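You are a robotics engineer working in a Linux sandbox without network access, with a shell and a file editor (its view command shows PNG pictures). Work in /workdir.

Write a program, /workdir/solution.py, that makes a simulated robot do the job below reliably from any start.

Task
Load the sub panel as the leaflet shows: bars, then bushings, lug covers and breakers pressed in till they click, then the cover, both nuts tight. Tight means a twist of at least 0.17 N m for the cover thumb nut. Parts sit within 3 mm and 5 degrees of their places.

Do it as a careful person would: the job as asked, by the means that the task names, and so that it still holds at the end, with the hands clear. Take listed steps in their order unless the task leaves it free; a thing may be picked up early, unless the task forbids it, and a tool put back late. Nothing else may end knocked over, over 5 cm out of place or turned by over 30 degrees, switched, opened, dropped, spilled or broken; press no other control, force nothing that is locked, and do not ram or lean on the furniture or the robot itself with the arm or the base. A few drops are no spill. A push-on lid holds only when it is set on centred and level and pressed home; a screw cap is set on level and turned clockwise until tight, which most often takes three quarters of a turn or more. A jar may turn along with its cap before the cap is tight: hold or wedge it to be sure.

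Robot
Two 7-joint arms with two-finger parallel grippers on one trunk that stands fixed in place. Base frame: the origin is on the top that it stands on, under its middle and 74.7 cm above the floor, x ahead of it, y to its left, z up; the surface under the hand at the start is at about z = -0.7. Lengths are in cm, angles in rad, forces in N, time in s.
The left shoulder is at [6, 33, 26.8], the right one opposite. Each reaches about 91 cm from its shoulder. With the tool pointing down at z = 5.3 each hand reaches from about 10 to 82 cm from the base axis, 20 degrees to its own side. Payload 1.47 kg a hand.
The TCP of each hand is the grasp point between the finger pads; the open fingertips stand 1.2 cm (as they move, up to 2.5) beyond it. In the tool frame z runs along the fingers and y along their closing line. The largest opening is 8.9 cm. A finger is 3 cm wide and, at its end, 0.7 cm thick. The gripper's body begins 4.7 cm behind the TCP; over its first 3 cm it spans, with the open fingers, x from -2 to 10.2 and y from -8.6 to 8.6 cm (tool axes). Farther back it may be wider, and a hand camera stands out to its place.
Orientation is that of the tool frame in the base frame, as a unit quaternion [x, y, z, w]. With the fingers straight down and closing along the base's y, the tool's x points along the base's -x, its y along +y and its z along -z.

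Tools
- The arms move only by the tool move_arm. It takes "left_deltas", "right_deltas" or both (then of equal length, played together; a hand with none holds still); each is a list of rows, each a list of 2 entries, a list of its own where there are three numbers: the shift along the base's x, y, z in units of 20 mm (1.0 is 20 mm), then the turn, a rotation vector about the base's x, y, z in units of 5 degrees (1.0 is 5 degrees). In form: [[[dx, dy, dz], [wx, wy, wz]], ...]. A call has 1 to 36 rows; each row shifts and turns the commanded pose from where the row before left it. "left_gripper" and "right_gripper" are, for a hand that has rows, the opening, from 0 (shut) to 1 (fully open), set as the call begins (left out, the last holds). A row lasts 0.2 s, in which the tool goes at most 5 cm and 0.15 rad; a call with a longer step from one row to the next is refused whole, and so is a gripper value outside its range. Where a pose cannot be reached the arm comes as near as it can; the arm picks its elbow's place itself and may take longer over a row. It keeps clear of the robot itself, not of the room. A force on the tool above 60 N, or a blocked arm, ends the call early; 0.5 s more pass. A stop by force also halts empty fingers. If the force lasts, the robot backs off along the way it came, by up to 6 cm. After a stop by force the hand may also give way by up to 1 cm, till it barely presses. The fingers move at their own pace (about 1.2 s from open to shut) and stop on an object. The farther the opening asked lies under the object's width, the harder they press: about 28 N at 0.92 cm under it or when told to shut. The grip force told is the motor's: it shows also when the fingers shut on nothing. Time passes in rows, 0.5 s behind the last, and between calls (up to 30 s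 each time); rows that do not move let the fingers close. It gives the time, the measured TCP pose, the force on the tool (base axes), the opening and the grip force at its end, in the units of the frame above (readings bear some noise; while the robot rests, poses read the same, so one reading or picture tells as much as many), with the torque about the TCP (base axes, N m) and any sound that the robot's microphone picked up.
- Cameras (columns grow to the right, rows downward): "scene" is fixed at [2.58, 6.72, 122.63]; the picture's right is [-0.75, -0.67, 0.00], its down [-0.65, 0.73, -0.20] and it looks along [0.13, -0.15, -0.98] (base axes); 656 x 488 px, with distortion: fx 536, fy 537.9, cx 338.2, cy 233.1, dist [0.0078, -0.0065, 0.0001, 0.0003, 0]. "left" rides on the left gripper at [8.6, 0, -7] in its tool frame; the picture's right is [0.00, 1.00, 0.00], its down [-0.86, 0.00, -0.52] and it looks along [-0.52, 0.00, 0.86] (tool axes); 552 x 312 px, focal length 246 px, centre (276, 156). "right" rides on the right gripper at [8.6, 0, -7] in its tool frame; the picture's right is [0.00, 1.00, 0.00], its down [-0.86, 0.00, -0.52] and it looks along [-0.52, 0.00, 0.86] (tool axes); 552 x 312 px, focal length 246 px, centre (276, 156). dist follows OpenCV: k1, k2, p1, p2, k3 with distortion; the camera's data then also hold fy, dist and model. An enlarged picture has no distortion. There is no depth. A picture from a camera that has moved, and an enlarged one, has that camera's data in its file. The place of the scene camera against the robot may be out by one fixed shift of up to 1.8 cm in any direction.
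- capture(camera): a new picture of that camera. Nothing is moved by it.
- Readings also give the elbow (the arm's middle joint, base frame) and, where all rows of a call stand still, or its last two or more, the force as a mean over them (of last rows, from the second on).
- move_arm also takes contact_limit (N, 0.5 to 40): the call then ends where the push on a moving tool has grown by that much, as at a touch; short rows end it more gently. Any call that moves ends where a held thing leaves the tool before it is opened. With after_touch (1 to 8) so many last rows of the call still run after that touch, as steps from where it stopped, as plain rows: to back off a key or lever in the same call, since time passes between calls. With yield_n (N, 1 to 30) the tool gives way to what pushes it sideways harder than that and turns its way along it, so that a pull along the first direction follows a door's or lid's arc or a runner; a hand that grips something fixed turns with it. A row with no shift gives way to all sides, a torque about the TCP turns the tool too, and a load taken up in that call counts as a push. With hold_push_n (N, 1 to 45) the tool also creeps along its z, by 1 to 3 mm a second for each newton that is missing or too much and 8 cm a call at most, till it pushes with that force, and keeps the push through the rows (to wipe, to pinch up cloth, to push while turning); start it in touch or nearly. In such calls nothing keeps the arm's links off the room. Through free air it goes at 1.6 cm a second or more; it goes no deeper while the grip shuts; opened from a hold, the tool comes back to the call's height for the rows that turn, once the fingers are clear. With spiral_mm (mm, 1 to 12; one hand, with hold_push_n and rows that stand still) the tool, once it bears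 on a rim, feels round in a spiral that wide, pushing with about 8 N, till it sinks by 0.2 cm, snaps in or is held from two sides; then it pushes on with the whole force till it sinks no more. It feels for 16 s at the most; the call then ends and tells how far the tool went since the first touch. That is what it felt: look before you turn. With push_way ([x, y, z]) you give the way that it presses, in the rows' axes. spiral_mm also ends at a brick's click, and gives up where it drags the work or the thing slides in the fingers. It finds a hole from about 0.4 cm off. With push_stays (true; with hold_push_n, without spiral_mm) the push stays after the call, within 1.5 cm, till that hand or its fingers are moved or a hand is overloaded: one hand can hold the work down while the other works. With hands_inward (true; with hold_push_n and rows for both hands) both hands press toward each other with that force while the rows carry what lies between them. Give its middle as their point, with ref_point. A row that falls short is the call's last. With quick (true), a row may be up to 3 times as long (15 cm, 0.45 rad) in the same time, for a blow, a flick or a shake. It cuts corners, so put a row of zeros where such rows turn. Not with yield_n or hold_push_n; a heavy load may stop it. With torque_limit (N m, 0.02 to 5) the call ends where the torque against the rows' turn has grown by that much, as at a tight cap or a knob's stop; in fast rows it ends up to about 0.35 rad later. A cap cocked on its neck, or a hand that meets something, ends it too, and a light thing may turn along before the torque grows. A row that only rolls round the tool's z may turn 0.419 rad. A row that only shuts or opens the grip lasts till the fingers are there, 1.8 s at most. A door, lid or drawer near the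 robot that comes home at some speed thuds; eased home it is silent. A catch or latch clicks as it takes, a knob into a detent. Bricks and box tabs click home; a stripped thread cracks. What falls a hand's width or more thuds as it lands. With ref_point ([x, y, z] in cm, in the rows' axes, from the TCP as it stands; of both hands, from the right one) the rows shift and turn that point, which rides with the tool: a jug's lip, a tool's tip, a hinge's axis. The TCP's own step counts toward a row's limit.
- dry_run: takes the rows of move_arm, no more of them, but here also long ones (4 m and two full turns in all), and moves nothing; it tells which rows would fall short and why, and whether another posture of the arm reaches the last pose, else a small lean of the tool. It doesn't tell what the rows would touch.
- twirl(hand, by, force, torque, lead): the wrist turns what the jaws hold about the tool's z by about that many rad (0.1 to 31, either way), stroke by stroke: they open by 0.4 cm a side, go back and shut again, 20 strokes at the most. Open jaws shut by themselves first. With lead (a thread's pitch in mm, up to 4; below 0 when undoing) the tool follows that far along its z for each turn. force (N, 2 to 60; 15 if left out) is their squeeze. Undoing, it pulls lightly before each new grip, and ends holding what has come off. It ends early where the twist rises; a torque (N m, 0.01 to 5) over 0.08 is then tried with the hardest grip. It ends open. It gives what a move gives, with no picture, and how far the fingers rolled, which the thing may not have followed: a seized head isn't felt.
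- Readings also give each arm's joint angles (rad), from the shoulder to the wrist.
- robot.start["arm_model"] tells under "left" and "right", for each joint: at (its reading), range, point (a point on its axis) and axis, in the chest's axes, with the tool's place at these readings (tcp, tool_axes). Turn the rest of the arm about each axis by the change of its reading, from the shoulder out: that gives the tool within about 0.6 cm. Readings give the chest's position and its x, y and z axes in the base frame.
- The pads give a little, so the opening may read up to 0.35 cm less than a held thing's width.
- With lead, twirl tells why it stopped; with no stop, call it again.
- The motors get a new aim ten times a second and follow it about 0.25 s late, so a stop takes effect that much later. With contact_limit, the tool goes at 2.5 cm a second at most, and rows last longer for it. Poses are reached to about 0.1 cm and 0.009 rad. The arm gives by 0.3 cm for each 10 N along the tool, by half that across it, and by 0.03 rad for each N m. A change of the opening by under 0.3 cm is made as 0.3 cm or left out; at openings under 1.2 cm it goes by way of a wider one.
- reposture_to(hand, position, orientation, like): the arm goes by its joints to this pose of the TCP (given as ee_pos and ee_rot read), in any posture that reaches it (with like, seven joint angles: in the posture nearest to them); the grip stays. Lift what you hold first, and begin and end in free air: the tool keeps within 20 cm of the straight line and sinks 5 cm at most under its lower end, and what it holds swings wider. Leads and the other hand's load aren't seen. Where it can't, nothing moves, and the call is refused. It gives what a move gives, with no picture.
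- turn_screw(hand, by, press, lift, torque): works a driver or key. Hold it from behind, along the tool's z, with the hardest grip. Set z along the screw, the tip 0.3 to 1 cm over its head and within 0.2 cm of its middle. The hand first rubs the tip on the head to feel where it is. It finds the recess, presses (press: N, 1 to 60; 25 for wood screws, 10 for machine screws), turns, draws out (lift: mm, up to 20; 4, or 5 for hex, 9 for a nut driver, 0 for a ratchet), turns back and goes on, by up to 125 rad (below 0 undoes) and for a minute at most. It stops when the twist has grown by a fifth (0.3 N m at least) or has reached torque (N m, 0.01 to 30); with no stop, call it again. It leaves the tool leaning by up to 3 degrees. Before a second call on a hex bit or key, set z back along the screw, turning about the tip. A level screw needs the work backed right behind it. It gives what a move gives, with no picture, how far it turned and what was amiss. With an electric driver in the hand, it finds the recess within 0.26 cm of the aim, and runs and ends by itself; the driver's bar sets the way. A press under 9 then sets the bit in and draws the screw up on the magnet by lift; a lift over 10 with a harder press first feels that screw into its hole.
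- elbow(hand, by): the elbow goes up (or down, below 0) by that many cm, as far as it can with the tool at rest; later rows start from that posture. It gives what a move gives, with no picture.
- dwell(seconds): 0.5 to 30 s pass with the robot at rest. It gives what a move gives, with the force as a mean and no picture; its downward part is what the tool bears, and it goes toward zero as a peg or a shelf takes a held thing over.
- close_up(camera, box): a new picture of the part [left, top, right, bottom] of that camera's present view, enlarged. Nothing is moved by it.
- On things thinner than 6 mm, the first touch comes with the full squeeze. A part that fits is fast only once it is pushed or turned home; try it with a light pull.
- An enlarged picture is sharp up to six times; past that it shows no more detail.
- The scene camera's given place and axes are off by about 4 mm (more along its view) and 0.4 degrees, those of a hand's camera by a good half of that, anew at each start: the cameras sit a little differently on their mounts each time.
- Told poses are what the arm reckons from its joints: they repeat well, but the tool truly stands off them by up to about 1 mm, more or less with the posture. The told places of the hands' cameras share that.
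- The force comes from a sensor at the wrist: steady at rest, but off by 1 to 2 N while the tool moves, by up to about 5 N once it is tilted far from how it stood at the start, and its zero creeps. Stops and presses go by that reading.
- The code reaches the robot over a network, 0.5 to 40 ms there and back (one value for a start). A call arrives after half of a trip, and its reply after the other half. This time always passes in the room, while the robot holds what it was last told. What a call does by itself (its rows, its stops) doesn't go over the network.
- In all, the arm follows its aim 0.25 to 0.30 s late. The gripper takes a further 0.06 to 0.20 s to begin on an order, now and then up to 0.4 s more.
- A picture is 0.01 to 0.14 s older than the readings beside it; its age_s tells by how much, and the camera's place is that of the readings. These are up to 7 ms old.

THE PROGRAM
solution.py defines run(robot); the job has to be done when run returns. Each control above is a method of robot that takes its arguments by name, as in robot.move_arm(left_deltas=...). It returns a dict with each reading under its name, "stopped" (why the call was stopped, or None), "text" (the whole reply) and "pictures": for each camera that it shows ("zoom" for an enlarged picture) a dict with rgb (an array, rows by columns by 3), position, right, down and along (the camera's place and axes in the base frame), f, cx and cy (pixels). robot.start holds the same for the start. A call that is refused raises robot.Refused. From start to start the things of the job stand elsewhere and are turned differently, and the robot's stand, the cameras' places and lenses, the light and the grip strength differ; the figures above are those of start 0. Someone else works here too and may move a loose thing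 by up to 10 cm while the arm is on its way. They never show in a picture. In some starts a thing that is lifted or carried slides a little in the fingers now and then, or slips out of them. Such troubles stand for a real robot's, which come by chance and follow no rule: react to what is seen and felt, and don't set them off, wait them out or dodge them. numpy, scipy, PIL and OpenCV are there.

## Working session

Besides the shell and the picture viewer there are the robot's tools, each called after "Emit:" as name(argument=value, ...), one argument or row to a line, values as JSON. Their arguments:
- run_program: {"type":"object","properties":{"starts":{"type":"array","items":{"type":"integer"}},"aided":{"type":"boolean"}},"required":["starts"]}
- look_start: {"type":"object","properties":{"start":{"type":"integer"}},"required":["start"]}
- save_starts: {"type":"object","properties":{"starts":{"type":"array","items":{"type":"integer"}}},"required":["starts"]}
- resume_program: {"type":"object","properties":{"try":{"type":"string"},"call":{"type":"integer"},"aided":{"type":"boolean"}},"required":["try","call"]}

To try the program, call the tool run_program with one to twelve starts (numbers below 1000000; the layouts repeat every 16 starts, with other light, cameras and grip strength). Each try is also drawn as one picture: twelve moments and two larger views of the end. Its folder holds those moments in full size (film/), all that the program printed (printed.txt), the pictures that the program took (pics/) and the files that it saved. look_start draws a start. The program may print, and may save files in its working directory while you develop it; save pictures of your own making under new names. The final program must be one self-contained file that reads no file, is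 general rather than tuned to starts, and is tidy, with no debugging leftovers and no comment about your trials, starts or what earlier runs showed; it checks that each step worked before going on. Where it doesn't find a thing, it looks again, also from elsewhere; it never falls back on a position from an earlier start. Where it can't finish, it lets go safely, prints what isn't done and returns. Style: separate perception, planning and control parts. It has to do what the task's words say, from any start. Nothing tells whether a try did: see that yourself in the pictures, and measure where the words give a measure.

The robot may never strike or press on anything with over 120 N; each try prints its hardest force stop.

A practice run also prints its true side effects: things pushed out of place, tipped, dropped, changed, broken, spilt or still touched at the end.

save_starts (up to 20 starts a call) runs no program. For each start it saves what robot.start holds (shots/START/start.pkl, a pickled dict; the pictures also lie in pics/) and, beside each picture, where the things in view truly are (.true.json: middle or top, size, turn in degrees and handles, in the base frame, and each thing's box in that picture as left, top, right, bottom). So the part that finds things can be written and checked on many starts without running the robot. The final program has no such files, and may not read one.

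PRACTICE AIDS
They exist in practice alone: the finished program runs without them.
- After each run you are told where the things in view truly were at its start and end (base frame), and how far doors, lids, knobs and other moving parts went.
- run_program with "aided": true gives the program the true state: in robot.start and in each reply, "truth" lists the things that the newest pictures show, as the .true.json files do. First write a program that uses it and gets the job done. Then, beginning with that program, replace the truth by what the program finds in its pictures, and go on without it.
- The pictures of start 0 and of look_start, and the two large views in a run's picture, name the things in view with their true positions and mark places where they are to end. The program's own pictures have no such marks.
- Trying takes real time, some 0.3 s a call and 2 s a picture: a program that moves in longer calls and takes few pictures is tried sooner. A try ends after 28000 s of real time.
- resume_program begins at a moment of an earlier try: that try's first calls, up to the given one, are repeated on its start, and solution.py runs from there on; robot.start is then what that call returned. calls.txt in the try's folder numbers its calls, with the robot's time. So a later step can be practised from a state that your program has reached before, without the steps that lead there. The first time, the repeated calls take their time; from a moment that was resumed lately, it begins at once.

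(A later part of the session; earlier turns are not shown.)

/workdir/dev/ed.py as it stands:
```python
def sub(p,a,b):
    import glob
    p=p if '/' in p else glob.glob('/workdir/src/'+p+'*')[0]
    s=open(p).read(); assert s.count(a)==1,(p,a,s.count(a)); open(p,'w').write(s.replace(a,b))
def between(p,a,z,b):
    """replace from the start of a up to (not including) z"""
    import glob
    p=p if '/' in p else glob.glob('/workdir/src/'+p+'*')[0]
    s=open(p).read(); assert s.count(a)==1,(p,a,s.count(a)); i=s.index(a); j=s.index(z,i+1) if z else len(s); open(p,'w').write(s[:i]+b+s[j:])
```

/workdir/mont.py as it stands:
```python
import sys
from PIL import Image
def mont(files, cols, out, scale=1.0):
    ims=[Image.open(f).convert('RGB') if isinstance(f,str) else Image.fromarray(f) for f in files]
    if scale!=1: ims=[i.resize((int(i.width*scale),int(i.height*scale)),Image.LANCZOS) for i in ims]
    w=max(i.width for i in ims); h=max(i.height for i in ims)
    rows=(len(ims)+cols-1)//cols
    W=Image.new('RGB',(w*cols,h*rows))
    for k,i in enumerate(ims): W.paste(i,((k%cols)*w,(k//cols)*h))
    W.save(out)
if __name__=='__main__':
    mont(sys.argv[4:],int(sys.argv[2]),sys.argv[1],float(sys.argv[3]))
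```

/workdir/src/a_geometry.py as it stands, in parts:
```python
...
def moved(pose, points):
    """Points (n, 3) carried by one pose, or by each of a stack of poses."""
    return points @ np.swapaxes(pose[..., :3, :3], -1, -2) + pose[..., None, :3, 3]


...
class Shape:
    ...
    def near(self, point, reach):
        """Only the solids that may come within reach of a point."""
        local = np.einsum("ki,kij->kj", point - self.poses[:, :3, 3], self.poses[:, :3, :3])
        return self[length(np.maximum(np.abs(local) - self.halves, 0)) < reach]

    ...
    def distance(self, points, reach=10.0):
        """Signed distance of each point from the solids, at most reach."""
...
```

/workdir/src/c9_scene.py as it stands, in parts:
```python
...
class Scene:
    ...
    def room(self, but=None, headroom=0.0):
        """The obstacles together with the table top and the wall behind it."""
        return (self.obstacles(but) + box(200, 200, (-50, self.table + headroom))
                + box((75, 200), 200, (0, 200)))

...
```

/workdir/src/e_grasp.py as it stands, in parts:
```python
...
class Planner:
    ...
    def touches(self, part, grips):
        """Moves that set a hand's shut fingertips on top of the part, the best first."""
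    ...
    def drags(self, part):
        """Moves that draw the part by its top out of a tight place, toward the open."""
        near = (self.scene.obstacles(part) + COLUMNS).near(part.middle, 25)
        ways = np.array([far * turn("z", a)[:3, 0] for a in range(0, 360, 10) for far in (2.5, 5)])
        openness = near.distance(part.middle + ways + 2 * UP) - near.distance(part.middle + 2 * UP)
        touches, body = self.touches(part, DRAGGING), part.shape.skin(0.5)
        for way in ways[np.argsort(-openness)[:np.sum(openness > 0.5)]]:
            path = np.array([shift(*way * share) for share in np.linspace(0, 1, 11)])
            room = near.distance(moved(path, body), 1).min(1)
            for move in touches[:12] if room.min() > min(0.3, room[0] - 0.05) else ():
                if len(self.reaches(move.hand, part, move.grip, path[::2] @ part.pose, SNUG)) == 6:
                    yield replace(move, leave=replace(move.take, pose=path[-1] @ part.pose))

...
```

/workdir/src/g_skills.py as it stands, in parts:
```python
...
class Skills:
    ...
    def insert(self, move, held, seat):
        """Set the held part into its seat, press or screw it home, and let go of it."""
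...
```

```bash
cd /workdir && cat src/g_skills.py src/h_job.py && cat dev/r.py
```

```text
# =============================================================================
# Control: skills
# =============================================================================

class Skills:
    """Carries out what the planner chose, and checks it by sight and touch.

    Throughout, held is the pose of the gripped part in the tool's frame.
    """

    def __init__(self, rig, planner, scene):
        self.rig, self.planner, self.scene = rig, planner, scene

    def travel(self, hand, posture, part=None, held=None):
        """Bring an arm to a posture by a clear way."""
        load = Shape() if held is None else part.kind.shape.at(held)
        space = self.planner.space(hand, part, in_transit=True)
        for stop in space.route(hand.posture, posture, cargo_points(hand.opening, load)):
            hand.swing(stop)

    def park(self, hand):
        if np.abs(hand.posture - PARKED).max() > 0.1:
            self.travel(hand, PARKED)

    def go(self, hand, posture):
        """Bring an empty hand to a posture, with the other arm out of its way."""
        self.park(self.rig.other(hand))
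        self.travel(hand, posture)

    def look_around(self, hand, stations):
        """Views from each (eye, target) station that the hand's camera can be brought to."""
        views = []
        for eye, target in stations:
            posture = self.planner.viewpoint(hand, eye, target)
            if posture is not None:
                with suppress(NoWay):
                    self.go(hand, posture)
                    if hand.opening < OPEN - 0.1:
                        hand.set_opening(OPEN)
                    views += hand.tiles()
        return views

    def approach(self, move, short=0.0):
        """Bring the fingers down to the part by sight, or to a height short of it."""
        hand, part, pose, kind = move.hand, move.part, move.take.pose, move.part.kind
        blockers = self.scene.around(part)
        views = [hand.focus(kind.shape.at(pose), 2.0)]
        self.scene.correct(part, *recognise(kind, pose, views[0], blockers))
        if part.kind is not kind or length(gap(pose, part.pose) * (1, 1, 1, 5, 5, 5)) > 1.2:
            raise Trouble(f"the {kind.name} lies otherwise than was thought")
        for start, end in ((RISE, RISE / 2), (RISE / 2, short)):
            tool = part.pose @ move.grip.tool
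            hand.glide(backed_off(tool, start))
            hand.feel(backed_off(tool, end), pace=0.4)
            if length(gap(hand.pose, backed_off(tool, end)) * (1, 1, 1, 5, 5, 5)) > 0.45:
                self.planner.spurned.append(tool)
                raise Lost(f"the fingers did not get to the {kind.name}")
            views.append(hand.focus(part.shape, 1.0))
            part.pose = pinpoint(kind, part.pose, views, blockers)
        hand.align(backed_off(part.pose @ move.grip.tool, short))

    def hover(self, move):
        """Bring the empty hand over the part, ready to come down on it."""
        move.hand.set_opening(move.take.opening if move.grip.width else 0)
        try:
            self.go(move.hand, move.take.posture)
        except NoWay:
            self.planner.spurned.append(move.take.pose @ move.grip.tool)
            raise

    def pick(self, move):
        """Grip and lift the part; give how it is held."""
        hand, grip, part = move.hand, move.grip, move.part
        self.hover(move)
        try:
            self.approach(move)
            if grip.settle:
                hand.feel(raised(hand.pose, -grip.settle), 4.0)
            hand.set_opening(grip.width - 1.2)
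            view = hand.focus(part.shape, 1.0)
            held = inverse(hand.pose) @ pinpoint(part.kind, part.pose, [view], self.scene.around(part))
            if abs(hand.opening - grip.width + 0.1) > 0.35 or not self.lift(move):
                self.planner.spurned.append(part.pose @ grip.tool)
                raise Lost(f"the {part.kind.name} could not be lifted")
        except Trouble:
            self.let_go(hand, move.take)
            raise
        self.withdraw(hand, move.take)
        return twist(gap(SAME, held @ grip.tool) * (1, 0, 1, 0, 1, 0)) @ inverse(grip.tool)

    def lift(self, move):
        """Draw the gripped part out from under the panel if need be; tell whether it then came up."""
        hand, way = move.hand, self.planner.way_out(move.part, move.grip)
        if way.any():
            hand.feel(shift(*way) @ hand.pose, 12.0, 0.3)
            move.take.pose = shift(*way) @ move.take.pose
        return hand.feel(backed_off(hand.pose, 2.0), 16.0, 0.3) > -1.0

    def withdraw(self, hand, reach):
        """Back the hand off to the height from which it came down."""
        height = hand.chain.tool(reach.posture[None])[0, 2, 3] - hand.height
        if height > 0.5:
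            hand.glide(backed_off(hand.pose, height))

    def let_go(self, hand, reach):
        hand.set_opening(max(reach.opening, hand.opening + 0.4 * hand.holding))
        self.withdraw(hand, reach)

    def set_down(self, move, held, reach):
        """Lower the part till it stands on the table, and let go of it."""
        hand, part, tool = move.hand, move.part, reach.pose @ inverse(held)
        self.travel(hand, reach.posture, part, held)
        hand.glide(backed_off(tool, RISE))
        short = hand.feel(backed_off(tool, 1.5), 5.0, 0.4) + 1.5
        if short < 1.8:
            short = hand.feel(backed_off(tool, -0.5), 4.0) - 0.5
        if short > 1.2 and reach is not move.take:
            self.scene.strays += box(2, 2, (0, 2.5)).at(shift(*tool[:2, 3], self.scene.table))
            raise Trouble(f"the {part.kind.name} met something above the table")
        part.pose = reach.pose if reach is move.take else self.scene.settled(part.kind, reach.pose)
        self.let_go(hand, reach)

    def measure(self, hand, part, held, goal):
        """How the part is held and where its seat is, seen from one posture."""
        scene, shape, pose = self.scene, part.kind.shape, hand.pose @ held
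        view = hand.focus(shape.at(pose), 1.0)
        pose, support = find_in_hand(part.kind, pose, view, scene.things(part).near(pose[:3, 3], 20))
        if not hand.holding:
            raise Lost(f"the {part.kind.name} is no longer in the fingers")
        if support < 0.3:
            raise Trouble(f"the {part.kind.name} does not show in the fingers as it should")
        view = hand.focus(shape.at(goal), 5.0)
        panel, support = fit(scene.loaded_panel(), scene.panel, [view], (0.2, 0.2, 0.2, 0, 0, 0),
                             shape.at(pose).grown(0.15), 0.3, 0.25)
        if support > 0.3:
            goal = panel @ inverse(scene.panel) @ goal
        return inverse(hand.pose) @ pose, goal

    def present(self, move, held, seat):
        """Bring the part just over its seat, and measure there."""
        hand, part, seen = move.hand, move.part, held
        place = raised(move.leave.pose, -seat.proud)
        beside = shift(*self.scene.panel[:3, 0] * seat.aside) @ place
        self.travel(hand, move.leave.posture, part, held)
        hand.glide(raised(beside, RISE) @ inverse(held))
        for height in (2.3, 1.0) if part.kind is COVER else (1.0,):
            if hand.feel(raised(beside, seat.lead + height) @ inverse(seen), 6.0, 0.4) > 0.5:
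                raise Trouble(f"the {part.kind.name} met something above its seat")
            seen, goal = self.measure(hand, part, seen, place)
        slip = np.abs(gap(held @ move.grip.tool, seen @ move.grip.tool))
        if slip[0] > 0.5 or slip[4] > 0.12:
            raise Trouble(f"the {part.kind.name} has moved in the fingers")
        return seen, goal

    def insert(self, move, held, seat):
        """Set the held part into its seat, press or screw it home, and let go of it."""
        hand, part, clicks = move.hand, move.part, self.rig.clicks
        seen, goal = self.present(move, held, seat)
        tool = goal @ inverse(seen)
        idle = hand.find_way_in(raised(tool, seat.thread), seat.lead - seat.thread)
        home = (not seat.clicks or self.rig.clicks > clicks
                or hand.press((goal @ move.grip.tool)[2, 3] - 0.3, idle))
        hand.relax(idle)
        if not home and not seat.proud:
            raise Trouble(f"the {part.kind.name} does not click in")
        part.pose = goal
        if seat.thread:
            home = hand.screw_down(goal @ move.grip.tool, seat.thread, move.grip.width,
                                   move.leave.stroke)
        self.let_go(hand, move.leave)
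        if not home and seat.proud:
            hand, home = self.press_home(part)
        self.inspect(hand, part)
        if not home:
            raise Trouble(f"the {part.kind.name} is not home")
        part.seated = True

    def press_home(self, part):
        """Press on a part in its seat; give the hand that did, and whether the part clicked."""
        clicks, moves = self.rig.clicks, self.planner.touches(part, PRESSING)
        if not moves:
            raise Trouble(f"no hand can press on the {part.kind.name}")
        hand, tool = moves[0].hand, part.pose @ moves[0].grip.tool
        self.hover(moves[0])
        try:
            hand.glide(backed_off(tool, RISE - 1))
            hand.feel(backed_off(tool, 1.0), pace=0.4)
            idle = hand.force
            if hand.feel(backed_off(tool, -0.4), 4.0) > 1.2:
                raise Lost(f"the fingertips met something above the {part.kind.name}")
            home = self.rig.clicks > clicks or hand.press(hand.height - 0.8, idle)
            hand.relax(idle)
        finally:
            self.withdraw(hand, moves[0].take)
        return hand, home

    def drag(self, move):
        """Set the shut fingertips flat on the part, and draw it along the table."""
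        hand, part, step = move.hand, move.part, gap(move.take.pose, move.leave.pose)
        self.hover(move)
        try:
            self.approach(move, 0.7)
            idle = hand.force
            hand.feel(raised(hand.pose, -1.2), 3.0, 0.06)
            for _ in range(4):
                hand.bear(4.0, idle)
                hand.play([step / 20] * 5, contact_limit=12.0)
            part.pose = nudged(part.pose, step)
        finally:
            self.withdraw(hand, move.take)

    def inspect(self, hand, part):
        """Make sure by sight that the part has stayed in its seat."""
        view = hand.focus(part.shape, 1.5)
        if not shows_at(part.kind, part.pose, view, self.scene.around(part)):
            raise Lost(f"the {part.kind.name} does not show in its seat")

    def perform(self, move, seat):
        """Make one move; if it fails with the part still in the fingers, put the part back."""
        if not move.grip.width:
            return self.drag(move)
        held = self.pick(move)
        try:
            if move.seats:
                self.insert(move, held, seat)
            else:
                self.set_down(move, held, move.leave)
        except Trouble:
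            if move.hand.holding:
                self.planner.spurned.append(move.leave.pose @ move.grip.tool)
            self.withdraw(move.hand, move.leave)
            if move.hand.holding:
                self.set_down(move, held, move.take)
            raise


# =============================================================================
# The job
# =============================================================================

# Places over its own half of the table from which each hand overlooks it.
LOOKOUTS = ((16, 62), (48, 60), (52, 30), (20, 16))
WORK_AREA = box((-8, 72), 85, 500)
TRIES = 14


class Job:
    def __init__(self, robot):
        self.rig = Rig(robot)
        self.hands = list(self.rig.hands.values())
        self.scene = Scene()
        self.planner = Planner(self.hands, self.scene)
        self.skills = Skills(self.rig, self.planner, self.scene)

    def overlook(self, height=47):
        """Views of the whole table."""
        views = []
        for hand in self.hands[::-1]:
            side = hand.chain.side
            views += self.skills.look_around(
                hand, [((x, y * side, height), (0.7 * x + 9.6, 0.9 * y * side, 0))
                       for x, y in (*LOOKOUTS, (34 - 14 * side, 0))])
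            hand.lens.learn_colours(views)
        return views

    def locate_panel(self):
        """Find the panel and true the cameras on it; give all the views taken."""
        scene = self.scene
        for height in (47, 42, 51):
            try:
                views = self.overlook(height)
                panel = find_panel(TableMap(views, scene.table, box((-8, 60), 60, 500), 0.5))
                eyes = moved(panel, np.array([(-18, 0, 0), (0, 10, 0), (18, 0, 0), (0, -10, 0)]))
                stations = [self.skills.look_around(hand, [(eye + (height - 9) * UP, panel[:3, 3] + 4 * UP)])
                            for hand in self.hands for eye in eyes]
                scene.panel = calibrate(panel, [station for station in stations if station])
                scene.table = scene.panel[2, 3]
                return sum(stations, views)
            except Trouble as trouble:
                print(f"Looking again: {trouble}.")
        raise Stuck("the panel was not found")

    def survey(self):
        """Find all that is on the table; till then, keep high above it."""
        scene = self.scene
        scene.strays = box((-10, 90), 120, (-5, 11)) + box((49, 90), 120, (0, 28))
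        views = self.locate_panel()
        chart = TableMap(views, scene.table, box((-12, 90), 110, 500), 0.5)
        scene.top = chart.table_top()
        scene.fixtures, scene.strays = find_leaflet(chart, scene.footprints()), Shape()
        scene.review(views, WORK_AREA)
        self.search_strays()

    def search(self, place):
        """Look from several sides at what lies round a place."""
        target, views = np.append(place[:2], self.scene.table), []
        stations = [(target + (x, y, 32), target + (y / 3, x / 3, 0)) for x, y in ((-12, 0), (0, 12), (12, 0), (0, -12))]
        for hand in sorted(self.hands, key=lambda h: abs(length((target - h.chain.shoulder)[:2]) - 35)):
            if len(views) < 12:
                views += self.skills.look_around(hand, stations)
        if views:
            self.scene.review(views, cylinder(*place[:2], 46, (-500, 500)))

    def search_strays(self):
        for patch in self.scene.strays.poses[:8]:
            if self.scene.missing():
                self.search(patch[:3, 3])

    def find(self, kind):
        """The loose parts of a kind. If none is known, look at unknown things, then all over."""
        for height in (None, 42, 51):
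            if not self.scene.loose(kind):
                if height:
                    self.scene.review(self.overlook(height), WORK_AREA)
                self.search_strays()
        if not self.scene.loose(kind):
            raise Stuck(f"the {kind.name} was not found")
        return self.scene.loose(kind)

    def next_move(self, seat):
        """Plan a move toward the seat; if there seems to be none, look again first."""
        parts = self.find(seat.kind)
        try:
            return self.planner.move(parts, seat)
        except Stuck:
            self.search(parts[0].middle)
            parts, self.scene.strays = self.find(seat.kind), Shape()
            return self.planner.move(parts, seat)

    def attempt(self, move, seat):
        """Make a move; if the part gets lost over it, look for it."""
        try:
            self.skills.perform(move, seat)
        except Lost as trouble:
            print(f"Looking again: {trouble}.")
            self.planner.slippery.append(move.grip)
            self.scene.parts.remove(move.part)
            self.search(move.hand.pose[:3, 3])
        except Trouble as trouble:
            print(f"Trying again: {trouble}.")

    def free_nuts(self):
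        """Bring the nuts into the open that the cover would hem in."""
        seat = next(seat for seat in SEATS if seat.kind is NUT)
        with suppress(Stuck):
            for _ in range(TRIES // 2):
                parts = [part for part in self.scene.loose(NUT) if self.planner.hemmed_in(part)]
                if not parts:
                    return
                self.attempt(self.planner.move(parts, seat, stops=1), seat)

    def install(self, seat):
        """Bring a part to its seat, by way of other places on the table where it has to."""
        if seat.kind is COVER:
            self.free_nuts()
        self.planner.slippery.clear()
        for _ in range(TRIES):
            move = self.next_move(seat)
            self.attempt(move, seat)
            if move.part.seated:
                return
        raise Stuck(f"the {seat.kind.name} could not be seated")

    def stand_back(self):
        """Leave both hands empty and clear of the work."""
        for hand in self.hands:
            try:
                if hand.holding:
                    hand.feel(raised(hand.pose, self.scene.table - hand.height), 4.0, 0.3)
                    hand.set_opening(hand.opening + 0.6)
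                    hand.glide(backed_off(hand.pose, RISE))
                self.skills.park(hand)
            except Trouble as trouble:
                print(f"The {hand.name} arm stays where it is: {trouble}.")


def run(robot):
    job, to_do = Job(robot), list(SEATS)
    try:
        job.survey()
        while to_do:
            job.install(to_do[0])
            to_do.pop(0)
        print("The panel is loaded and both nuts are tight.")
    except Trouble as trouble:
        print(f"Stopped, because {trouble}. Not fitted: {', '.join(s.kind.name for s in to_do)}.")
    job.stand_back()
from t_plan import *
for s,xy in ((18,(18.3,26.7)),(21,(15.5,29.2))):
    S=scene_of(s); rig=Rig(R); pl=Planner(list(rig.hands.values()),S)
    for seat in SEATS[:-3]:
        p=S.loose(seat.kind)[0]; p.pose=S.panel@seat.pose; p.seated=True
    part=min(S.loose(NUT),key=lambda p:length(p.middle[:2]-xy))
    if s==18:
        near = (S.obstacles(part) + COLUMNS).near(part.middle, 25); body=part.shape.skin(0.5); T=pl.touches(part,DRAGGING)
        for a in range(180,250,10):
            way=2.5*turn('z',a)[:3,0]; path = np.array([shift(*way * share) for share in np.linspace(0, 1, 6)])
            print(a,near.distance(moved(path, body), 1).min(1).round(2),[(pl.elbow_room(part,path@part.pose@m.grip.tool,0.4,-1).min().astype(float).round(2).item(),len(pl.reaches(m.hand,part,m.grip,path@part.pose,SNUG))) for m in T[:4]])
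    try:
        t0=time.time(); m=pl.move([part],SEATS[-2],1); print(m.hand.name,m.grip.width,m.cost,p6(m.take.pose@m.grip.tool),m.leave.pose[:3,3],time.time()-t0)
    except Stuck as e: print(e)
```

```bash
cd /workdir && cat src/f_control.py && cat dev/z1.py dev/harness.py dev/lib.py
```

```text
# =============================================================================
# Control: the hands and their cameras
# =============================================================================

GIVE = np.array([0.017, 0.017, 0.033])  # how far the arm yields, in cm to the newton
THREAD_PITCH = 0.1
TIGHT = 0.24    # N m, with a margin over the 0.17 that is asked for


class Rig:
    """The link to the robot, with its newest readings."""

    def __init__(self, robot):
        self.robot, self.reading, self.clicks = robot, robot.start, 0
        self.hands = {name: Hand(self, name) for name in ("left", "right")}

    def call(self, tool, **arguments):
        try:
            reply = getattr(self.robot, tool)(**arguments)
        except self.robot.Refused as refusal:
            raise Refusal(f"{tool} was refused: {refusal}") from None
        if "left_ee_pos" in reply:
            self.reading = reply
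        self.clicks += any(line.startswith("heard") and ("snap" in line or "click" in line)
                           for line in reply["text"].splitlines())
        if "left the tool" in (reply.get("stopped") or ""):
            raise Lost("the part slipped out of the fingers")
        return reply

    def other(self, hand):
        return next(h for h in self.hands.values() if h is not hand)


class Hand:
    """One arm with its gripper and camera."""

    def __init__(self, rig, name):
        self.rig, self.name = rig, name
        self.chain = Chain(rig.reading, name)
        self.lens = Lens()

    def read(self, what):
        return np.array(self.rig.reading[f"{self.name}_{what}"], float)

    @property
    def pose(self):
        pose = shift(*self.read("ee_pos"))
        pose[:3, :3] = Rotation.from_quat(self.read("ee_rot")).as_matrix()
        return pose

    @property
    def posture(self):
        return self.read("joint angles")

    @property
    def opening(self):
        return float(self.read("opening"))

    @property
    def height(self):
        return self.read("ee_pos")[2]

    @property
    def force(self):
        return self.read("wrist_force")

    @property
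    def holding(self):
        return self.read("grip_force") > 8 and self.opening > 0.4

    def play(self, steps, opening=None, **options):
        """Run rows given as shifts in cm and rotation vectors in rad."""
        rows = [[(step[:3] / 2).tolist(), (np.degrees(step[3:]) / 5).tolist()] for step in steps]
        options[f"{self.name}_deltas"] = rows
        if opening is not None:
            options[f"{self.name}_gripper"] = float(np.clip(opening / OPEN, 0, 1))
        return self.rig.call("move_arm", **options)

    def advance(self, goal, pace, **options):
        """Go straight to a pose, at most pace cm a row; tell why it stopped short, if it did."""
        step = gap(self.pose, goal)
        count = int(max(length(step[:3]) / pace, length(step[3:]) / 0.14)) + 1
        for first in range(0, count, 36):
            stopped = self.play([step / count] * min(36, count - first), **options)["stopped"]
            if stopped:
                return stopped
        return None

    def glide(self, goal, pace=2.0):
        """Go straight to a pose through free air."""
        stopped = self.advance(goal, pace)
        if stopped:
            raise Trouble(f"the {self.name} arm was stopped: {stopped}")

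    def align(self, goal):
        """Go to a pose, and make up for what the arm stays off it."""
        for _ in range(3):
            if length(gap(self.pose, goal)[:2]) > 0.03 or abs(gap(self.pose, goal)[2]) > 0.1:
                self.advance(goal, 0.3, contact_limit=8.0)

    def feel(self, goal, limit=6.0, pace=0.15):
        """Go slowly toward a pose till something is in the way; tell how far short it ended."""
        self.advance(goal, pace, contact_limit=limit)
        return self.height - goal[2, 3]

    def bear(self, push, idle):
        """One step toward pushing straight down with a force, and giving way sideways.

        Idle is the force reading in free air. Tells the load that the tool then bears.
        """
        steps = np.zeros((3, 6))
        steps[0, :3] = (self.force - idle - (0, 0, push)) * GIVE
        self.play(steps)
        return self.force - idle

    def sink(self, goal, idle):
        """Bear down lightly while the tool gets nearer to a pose; tell how far short it stays."""
        heights = [np.inf, np.inf, self.height]
        while heights[-3] - heights[-1] > 0.04 and heights[-1] > goal[2, 3]:
            self.bear(4.0, idle)
            heights.append(self.height)
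        return heights[-1] - goal[2, 3]

    def spiral(self):
        self.play(np.zeros((6, 6)), hold_push_n=8, spiral_mm=3, push_way=[0, 0, -1])

    def find_way_in(self, goal, lead):
        """Lower the tool lightly toward a pose, and feel round about it till the part goes in.

        Gives the force reading of the free tool.
        """
        for along in (0, -0.12, 0.12):
            aim = shift(*goal[:2, 0] * along) @ goal
            self.align(raised(aim, lead + 0.3))
            idle = self.force
            self.feel(raised(aim, -0.2), 3.0, 0.06)
            if self.sink(goal, idle) > lead / 2:
                self.spiral()
            if self.sink(goal, idle) < lead / 2:
                return idle
            self.relax(idle)
            self.glide(raised(self.pose, 0.5))
        raise Trouble("the part does not go into its seat")

    def press(self, lowest, idle):
        """Push down harder and harder while the tool is above a height; tell whether something clicked."""
        clicks, load = self.rig.clicks, 0.0
        for _ in range(20):
            if self.rig.clicks == clicks and load < 49 and self.height > lowest:
                load = self.bear(min(load + 8, 53), idle)[2]
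        return self.rig.clicks > clicks

    def screw_down(self, goal, thread, width, degrees):
        """Turn a nut down its stud, stroke by stroke; tell whether it got tight at its place.

        On its way back the hand gives way to the side push that it felt during the stroke.
        """
        start = raised(goal, thread) @ turn("z", -degrees / 2)
        stroke = np.array([0, 0, -THREAD_PITCH, 0, 0, -2 * np.pi]) * degrees / 360
        self.set_opening(width + 1.0)
        back = gap(self.pose, start)
        for count in range(15 * 360 // degrees):
            self.play([back / 12] * 12)
            idle = self.force
            self.set_opening(width - 1.2)
            if not self.holding:
                return False
            gripped, descent = self.force, count * THREAD_PITCH * degrees / 360
            stroke[2] *= descent < thread
            stopped = self.play([stroke / 6] * 6, torque_limit=TIGHT / 2)["stopped"]
            if stopped and self.tighten():
                return descent > thread / 2
            push = (gripped + self.force) / 2 - idle
            self.set_opening(width + 1.0)
            back = (gap(self.pose, raised(start, -min(descent, thread))) if stopped
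                    else np.append(push * GIVE * (0.5, 0.5, 0), -stroke[3:]))
        return False

    def tighten(self):
        """Twist the gripped nut; tell whether it twice stood up to the full torque."""
        tries = (self.rig.call("twirl", hand=self.name, by=0.6, lead=10 * THREAD_PITCH, torque=TIGHT)
                 for _ in range(2))
        return all("rose to the torque" in (reply["stopped"] or "") for reply in tries)

    def relax(self, idle):
        for _ in range(5):
            if length(self.force - idle) > 2.5:
                self.bear(0, idle)

    def set_opening(self, opening):
        return self.play([np.zeros(6)], opening)

    def swing(self, end, start=None):
        """Go by the joints to a posture, in stretches short enough to foresee."""
        start = self.posture if start is None else start
        pose = self.chain.tool(end[None])[0]
        stretch = np.abs((end - start) * SWEEP).max()
        if stretch < 1.0:
            try:
                stopped = self.rig.call(
                    "reposture_to", hand=self.name, position=pose[:3, 3].tolist(), like=end.tolist(),
                    orientation=Rotation.from_matrix(pose[:3, :3]).as_quat().tolist())["stopped"]
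                if stopped:
                    raise Trouble(f"the {self.name} arm was stopped: {stopped}")
                return
            except Refusal:
                if stretch < 0.15:
                    return self.glide(pose)
        self.swing((start + end) / 2, start)
        self.swing(end, (start + end) / 2)

    def picture(self, window=None):
        """A picture of the whole view, or of a window (left, top, right, bottom) of it."""
        if window is None:
            shot = self.rig.call("capture", camera=self.name)["pictures"][self.name]
        else:
            reply = self.rig.call("close_up", camera=self.name, box=[float(w) for w in window])
            shot = reply["pictures"]["zoom"]
        return View(shot, self.lens, self.pose, self.opening)

    def tiles(self):
        """Four enlarged pictures that make up the whole view."""
        return [self.picture((x, y, x + 276, y + 156)) for y in (0, 156) for x in (0, 276)]

    def focus(self, shape, margin):
        """An enlarged picture of a shape, with a margin in cm round it."""
        local = moved(inverse(self.pose @ CAMERA), shape.skin(1.0))
        pixels = (276, 156) + 246 * local[:, :2] / np.maximum(local[:, 2:], 2)
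        border = 246 * margin / max(2, local[:, 2].mean())
        low, high = (np.clip(p, 0, (552, 312)) for p in (pixels.min(0) - border, pixels.max(0) + border))
        size = np.array([552, 312]) * max(1 / 6, *((high - low) / (552, 312)))
        corner = np.clip((low + high - size) / 2, 0, (552, 312) - size)
        return self.picture((*corner, *(corner + size)))


JOB=[None]; LINES=[]; T0=time.time(); _print=print
def tr(*a):
    LINES.append(' '.join(str(x) for x in a)); open('trace.txt','w').write('\n'.join(LINES)+'\n')
def print(*a,**k):
    flush(); tr('**',*a,'c%d s%d'%(CALLS[0],len(SHOTS))); _print(*a,**k)
def f(v,n=2): return '['+' '.join('%.*f'%(n,x) for x in np.ravel(v))+']'
def wrap(owner,name,after,before=None):
    g=globals() if owner is None else None
    fn=g[name] if g else getattr(owner,name)
    def w(*a,**k):
        c=before(*a,**k) if before else None
        r=fn(*a,**k)
        if after: after(r,c,*a,**k)
        return r
    if g: g[name]=w
    else: setattr(owner,name,w)
LASTFIT=[None]
def _fit(r,c,*a,**k): LASTFIT[0]=r
wrap(None,'fit',_fit)
def _fih(r,c,kind,pose,view,bl):
    a,b=inverse(view.tool)@pose,inverse(view.tool)@r[0]
    tr('  inhand',f(b[:3,3]-a[:3,3]),f(np.degrees(gap(a,b)[3:]),1),'%.2f'%r[1],'s%d'%view.number); SHOTS[view.number]['fits']=[(kind.name,r[0])]; SHOTS[view.number]['prior']=pose
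wrap(None,'find_in_hand',_fih)
def _meas(r,c,sk,hand,part,held,goal):
    P=r[1]@inverse(goal)@sk.scene.panel; SHOTS[-1]['fits']=[(part.kind.name,hand.pose@r[0]),('panel',P)]; LINES[-1]+=' panel '+f(gap(goal,r[1])[:3]@hand.pose[:3,:3])+' %.2f'%LASTFIT[0][1]
wrap(Skills,'measure',_meas)
def _rec0(kind,pose,view,bl): SHOTS[view.number]['fits']=[(kind.name,pose)]; SHOTS[view.number]['prior']=pose
def _recog(r,c,kind,pose,view,bl):
    SHOTS[view.number]['fits']=[(r[0].name,r[1])]; g=gap(pose,r[1]); tr('  seen',f(g[:3]),f(np.degrees(g[3:]),0),'s%d'%view.number,'' if r[0] is kind else 'AS '+r[0].name)
wrap(None,'recognise',_recog,_rec0)
def _pin(r,c,kind,pose,views,bl):
    SHOTS[-1]['fits']=[(kind.name,r)]; LINES[-1]+=' '+f(gap(pose,r)[:3])+'%.2f'%LASTFIT[0][1]
wrap(None,'pinpoint',_pin)
def _shows(r,c,kind,pose,view,bl):
    flush(); SHOTS[-1]['fits']=[(kind.name,LASTFIT[0][0])]; SHOTS[-1]['prior']=pose; m=(pose@kind.middle)[:3,3]
    tr('  shows',r,f(gap(pose,LASTFIT[0][0])[:3]),'%.2f'%LASTFIT[0][1],'s%d'%view.number,[(f(np.array(t['centre'])-m,1),t.get('tilt')) for t in TRUTH[0] if length(np.array(t['centre'])-m)<1.5])
wrap(None,'shows_at',_shows)
GOAL=[np.eye(4)]; BUF=[]
def _fw0(hand,goal,lead): GOAL[0]=goal; BUF.clear()
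def flush(*a,**k):
    if BUF: tr('   ',' '.join(BUF)[:900]); BUF.clear()
wrap(Hand,'find_way_in',lambda *a:BUF.append('|'),_fw0)
def _bear(r,c,hand,push,idle):
    d=gap(GOAL[0],hand.pose)[:3]; BUF.append('%.2f/%.0f%s%s'%(d[2],r[2],'(%.0f)'%length(r[:2]) if length(r[:2])>4 else '','!' if hand.rig.clicks>c else ''))
wrap(Hand,'bear',_bear,lambda hand,*a:hand.rig.clicks)
def _feel(r,c,hand,goal,limit=6,pace=0):
    if limit==3.0:
        d=gap(GOAL[0],hand.pose)[:3]; BUF.append('[%.2f,%.2f>%.2f]'%(*d[:2]@GOAL[0][:2,:2],d[2]))
wrap(Hand,'feel',_feel)
TRUTH=[[]]
def _tr(r,c,rig,tool,**k):
    if 'truth' in r: TRUTH[0]=r['truth']
    if tool=='twirl': BUF.append('twirl:%s/%s'%(r.get('fingers rolled'),(r['stopped'] or 'None')[:28]))
    for l in r['text'].splitlines():
        if l.startswith('heard') and 'snap' not in l: flush(); tr('  ',l,'c%d'%CALLS[0])
wrap(Rig,'call',_tr)
def _pic(r,c,*a): SHOTS[-1]['truth']=TRUTH[0]
wrap(Hand,'picture',_pic)
def _perf0(sk,m,seat):
    flush(); t=m.take.pose@m.grip.tool; pickle.dump(state(JOB[0]),open('ck_%d.pkl'%CALLS[0],'wb'))
    tr(m.part.kind.name,m.hand.name,'SEAT' if m.seats else 'to '+f(m.leave.pose[:2,3],0)+'up%.0f'%m.leave.pose[2,2],'from',f(m.part.middle,1),'up%.1f'%m.part.pose[2,2],'w%.1f tilt%.0f cost%.0f'%(m.grip.width,np.degrees(np.arccos(-t[2,2].clip(-1,1))),m.cost),'c%d t%.0f'%(CALLS[0],time.time()-T0))
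wrap(Skills,'perform',flush,_perf0)
def _sp(r,c,hand):
    d=gap(GOAL[0],hand.pose)[:3]; BUF.append('spiral[%.2f,%.2f>%.2f]'%(*d[:2]@GOAL[0][:2,:2],d[2]))
wrap(Hand,'spiral',_sp)
wrap(Skills,'press_home',None,lambda *a:BUF.append('FINGERTIP'))
wrap(Hand,'screw_down',lambda r,c,hand,goal,*w:BUF.append('screwed %s strokes %d z%.2f'%(r,(CALLS[0]-c)//4,hand.height-goal[2,3])),lambda *a:CALLS[0])
def _rv0(S,views,area):
    if S.top is not None: pickle.dump(dict(state(JOB[0]),views=[v.number for v in views],area=vars(area)),open('rv_%d.pkl'%CALLS[0],'wb'))
    return list(S.parts)
def _rv(r,c,S,views,area):
    tr('  review',f(area.poses[0,:2,3],0),'c%d t%.0f'%(CALLS[0],time.time()-T0),'gone',[p.kind.name for p in c if p not in S.parts],'new',[p.kind.name+f(p.middle,1)+'up%.1f'%p.pose[2,2] for p in S.parts if p not in c] if c else '','missing',[k.name for k in S.missing()],'strays',len(S.strays.poses))
wrap(Scene,'review',_rv,_rv0)
def _ji(r,c,job,robot): JOB[0]=job; START[0]=START[0] or robot.start
wrap(Job,'__init__',_ji)
def _srch(job,place): tr('  search',f(place,1))
wrap(Job,'search',None,_srch)
_run=run
def run(robot):
    try:
        _run(robot); job=JOB[0]; P=job.scene.panel
        for h in job.hands:
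            q=job.planner.viewpoint(h,P[:3,3]+(0,0,38),P[:3,3]+(0,0,9)) if P is not None else None
            if q is not None: job.skills.go(h,q); cv2.imwrite('end.png',h.focus(CASE.at(P),2).rgb[...,::-1]); job.stand_back(); break
    finally: flush(); tr('end c%d t%.0f sim%.0f'%(CALLS[0],time.time()-T0,JOB[0].rig.reading['time'])); finish()
def resume(robot,ck):
    job=begin(robot,ck); to_do=list(SEATS)[sum(p.seated for p in job.scene.parts):]
    try:
        while to_do: job.install(to_do[0]); to_do.pop(0)
        print('done')
    except Trouble as e: print('FAILED',e)
    finally: flush(); finish()
    job.stand_back()
# ---- dev harness
import pickle, time, os, re
np.set_printoptions(precision=2,suppress=True,linewidth=170)
K={s.kind.name:s.kind for s in SEATS}
SHOTS=[]; CALLS=[0]; VERBOSE=[False]; LOGF=[]
_vinit=View.__init__
def _rec(self,shot,lens,tool,opening):
    _vinit(self,shot,lens,tool,opening); self.number=len(SHOTS)
    SHOTS.append(dict(shot=dict(shot),fix=lens.fix,table=lens.table,grey=lens.grey,tool=tool,opening=opening,call=CALLS[0]))
View.__init__=_rec
_call=Rig.call
def _logged(self,tool,**a):
    try: r=_call(self,tool,**a)
    except Trouble as e:
        CALLS[0]+=1; LOGF.append('%d %s %s\n   %s'%(CALLS[0],tool,{k:v for k,v in a.items() if 'deltas' not in k},self.reading.get('text','')+'\nstopped RAISED '+str(e))); raise
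    CALLS[0]+=1
    LOGF.append('%d %s %s\n   %s'%(CALLS[0],tool,{k:v for k,v in a.items() if 'deltas' not in k},r['text']))
    return r
Rig.call=_logged
def p6(T): return np.r_[T[:3,3],np.degrees(Rotation.from_matrix(T[:3,:3]).as_rotvec())]
def state(job):
    S=job.scene
    return dict(start={k:v for k,v in START[0].items() if k!='pictures'},lens={h.name:vars(h.lens) for h in job.hands},table=S.table,top=vars(S.top),panel=S.panel,
      fixtures=vars(S.fixtures),strays=vars(S.strays),rest=vars(S.rest),parts=[(p.kind.name,p.pose,p.seated) for p in S.parts],call=CALLS[0])
def checkpoint(job,name):
    pickle.dump(state(job),open('ck_%s.pkl'%name,'wb')); print('checkpoint',name,'call',CALLS[0],'t %.0f'%job.rig.reading['time'])
START=[None]
def begin(robot,ck=None):
    if ck is None:
        START[0]=robot.start; return Job(robot)
    d=pickle.load(open(ck,'rb')); now=robot.start; START[0]=d['start']
    class Proxy:
        start=d['start']
        def __getattr__(s,n): return getattr(robot,n)
    job=Job(Proxy()); CALLS[0]=d['call']
    job.rig.reading=now if 'left_ee_pos' in now else robot.dwell(seconds=0.5)
    for h in job.hands: vars(h.lens).update(d['lens'][h.name])
    S=job.scene; S.table,S.top,S.panel=d['table'],Shape(**d['top']),d['panel']
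    S.fixtures=Shape(**d['fixtures']); S.strays=Shape(**d['strays']); S.rest=Shape(**d.get('rest',{})); S.parts[:]=[Part(K[n],T,s) for n,T,s in d['parts']]
    return job
def finish(first=0):
    pickle.dump(SHOTS[first:],open('shots.pkl','wb')); open('log.txt','w').write('\n'.join(LOGF))
def brief(job,hand,tag=''):
    r=job.rig.reading; t=r['text']
    print(tag,'F',np.array(r[hand.name+'_wrist_force']),'open',r[hand.name+'_opening'],'stop:',r['stopped'],'| sound:',r.get('sound'))
import sys,glob,pickle,time,json
sys.path.insert(0,'/workdir'); sys.path.insert(0,'/workdir/dev')
for _f in sorted(glob.glob('/workdir/src/[a-z]*.py')):
    exec(compile(open(_f).read(),_f,'exec'),globals())
from mont import mont
np.set_printoptions(precision=3,suppress=True,linewidth=170)
def load(f): return pickle.load(open(f,'rb'))
def tool_of(st,h):
    T=shift(*st[h+'_ee_pos']); T[:3,:3]=Rotation.from_quat(st[h+'_ee_rot']).as_matrix(); return T
def views_of(L,fixes):
    out=[]
    for p in L:
        h=p['cam']; v=View(p,fixes[h],tool_of(p['st'],h),p['st'][h+'_opening']); v.tag=p.get('tag'); v.hand=h; v.st=p['st']; out.append(v)
    return out
def overlay(v,items,blockers=Shape(),s=2,spacing=0.25,crop=None):
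    im=cv2.resize(v.rgb,None,fx=s,fy=s,interpolation=cv2.INTER_CUBIC)
    for shape,pose in items:
        p,t=visible_edges(v,shape,pose,blockers,spacing)
        if not len(p): continue
        uv,n=edge_normals(v,moved(pose,p),t@pose[:3,:3].T)
        m,c=nearest_edges(v,uv,n,2)
        for q,mm,cc in zip(uv,m,c):
            x,y=((q+0.5)*s-0.5).round().astype(int)
            cv2.circle(im,(int(x),int(y)),1,(0,255,0) if abs(mm)<1 and cc>0.5 else (255,0,255),-1)
    return im
def p6(T): return np.r_[T[:3,3],np.degrees(Rotation.from_matrix(T[:3,:3]).as_rotvec())]

def survey(s):
    fx={'left':Lens(),'right':Lens()}
    V=views_of(load(f'/workdir/data/survey{s}.pkl'),fx)
    for l in fx.values(): l.learn_colours([v for v in V if v.tag=='survey'])
    tr={(t['name'],tuple(t['centre'])):t for v in V for t in v.st.get('truth',[])}
    return V,fx,list(tr.values())
def shots(run):
    out=[]; import re
    hands={int(a):b for a,b in re.findall(r"\n(\d+) (?:close_up|capture) \{'camera': '(\w+)'",'\n'+open(glob.glob(f'/workdir/runs/{run}*/log.txt')[0]).read())}
    for d in load(glob.glob(f'/workdir/runs/{run}*/shots.pkl')[0]):
        l=Lens(); l.fix,l.table,l.grey=d['fix'],d['table'],d['grey']; v=View(d['shot'],l,d['tool'],d['opening']); v.call=d['call']; v.opening=d['opening']; v.hand=hands.get(d['call']); v.truth=d.get('truth',[]); v.d=d; v.number=len(out); out.append(v)
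    return out
K={s.kind.name:s.kind for s in SEATS}
def scene_ck(f):
    d=load(f); S=Scene(d['table'],Shape(**d['top']),d['panel'],Shape(**d['fixtures']),Shape(**d.get('rest',{})),Shape(**d['strays']),[Part(K[n],T,s) for n,T,s in d['parts']]); return S
def rect(v,pose,z,xr,yr,ppc=60):
    x,y=np.meshgrid(np.arange(*xr,1/ppc),np.arange(yr[1],yr[0],-1/ppc))
    return sample(v.rgb,v.project(moved(pose,np.stack([x,y,0*x+z],-1).reshape(-1,3))).reshape(*x.shape,2))
def planner_ck(run,n):
    f=sorted(glob.glob(f"/workdir/runs/{run}*/[cr][kv]_{n}.pkl"))[0]; S=scene_ck(f)
    class R: start=load(f)['start']
    rig=Rig(R); return S,rig,Planner(list(rig.hands.values()),S)
def reading_at(run,n,rig):
    import re
    t=open(glob.glob(f'/workdir/runs/{run}*/log.txt')[0]).read(); r=dict(rig.reading)
    for blk in re.split(r'\n(?=\d+ [a-z_]+ \{)',t):
        if int(blk.split()[0])<=n:
            for k,v in re.findall(r'\n((?:left|right)_[a-z_ ]+): ([\[\d].*)',blk): r[k]=json.loads(v)
    rig.reading=r
```

```bash
cd /workdir && python3 - <<'E'
import sys; sys.path.insert(0,'dev')
from ed import *
sub('src/e_grasp.py','''            room = near.distance(moved(path, body), 1).min(1)
            for move in touches[:12] if room.min() > min(0.3, room[0] - 0.05) else ():''','''            for move in touches[:12] if near.distance(moved(path, body), 1).min() > -0.15 else ():''')
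E
cd dev && timeout 550 python3 r.py
```

```text
180 [0.4  0.64 0.88 1.   1.   0.89] [(-0.94, 2), (-0.78, 2), (-1.23, 1), (-0.94, 2)]
190 [0.4  0.64 0.72 0.83 1.   0.93] [(-0.65, 2), (-0.38, 3), (-0.84, 1), (-0.65, 2)]
200 [0.4  0.58 0.55 0.61 0.78 1.  ] [(-0.38, 3), (-0.03, 4), (-0.41, 2), (-0.38, 3)]
210 [0.4  0.5  0.39 0.36 0.45 0.7 ] [(-0.05, 3), (0.04, 4), (0.02, 3), (-0.05, 3)]
220 [0.4  0.42 0.24 0.13 0.14 0.4 ] [(0.04, 4), (-0.01, 4), (0.04, 4), (0.04, 4)]
230 [ 0.4   0.36  0.1  -0.06 -0.09 -0.  ] [(0.15, 6), (-0.14, 4), (0.1, 5), (0.15, 6)]
240 [ 0.4   0.3  -0.03 -0.23 -0.36 -0.32] [(0.01, 5), (-0.25, 4), (-0.11, 5), (0.01, 5)]
no hand can get hold of the thumb nut
right 2.64 29.814606821262604 [ 16.342  29.352   2.13  173.92   15.554 -34.595] [12.    18.    -0.384] 9.87497615814209
```

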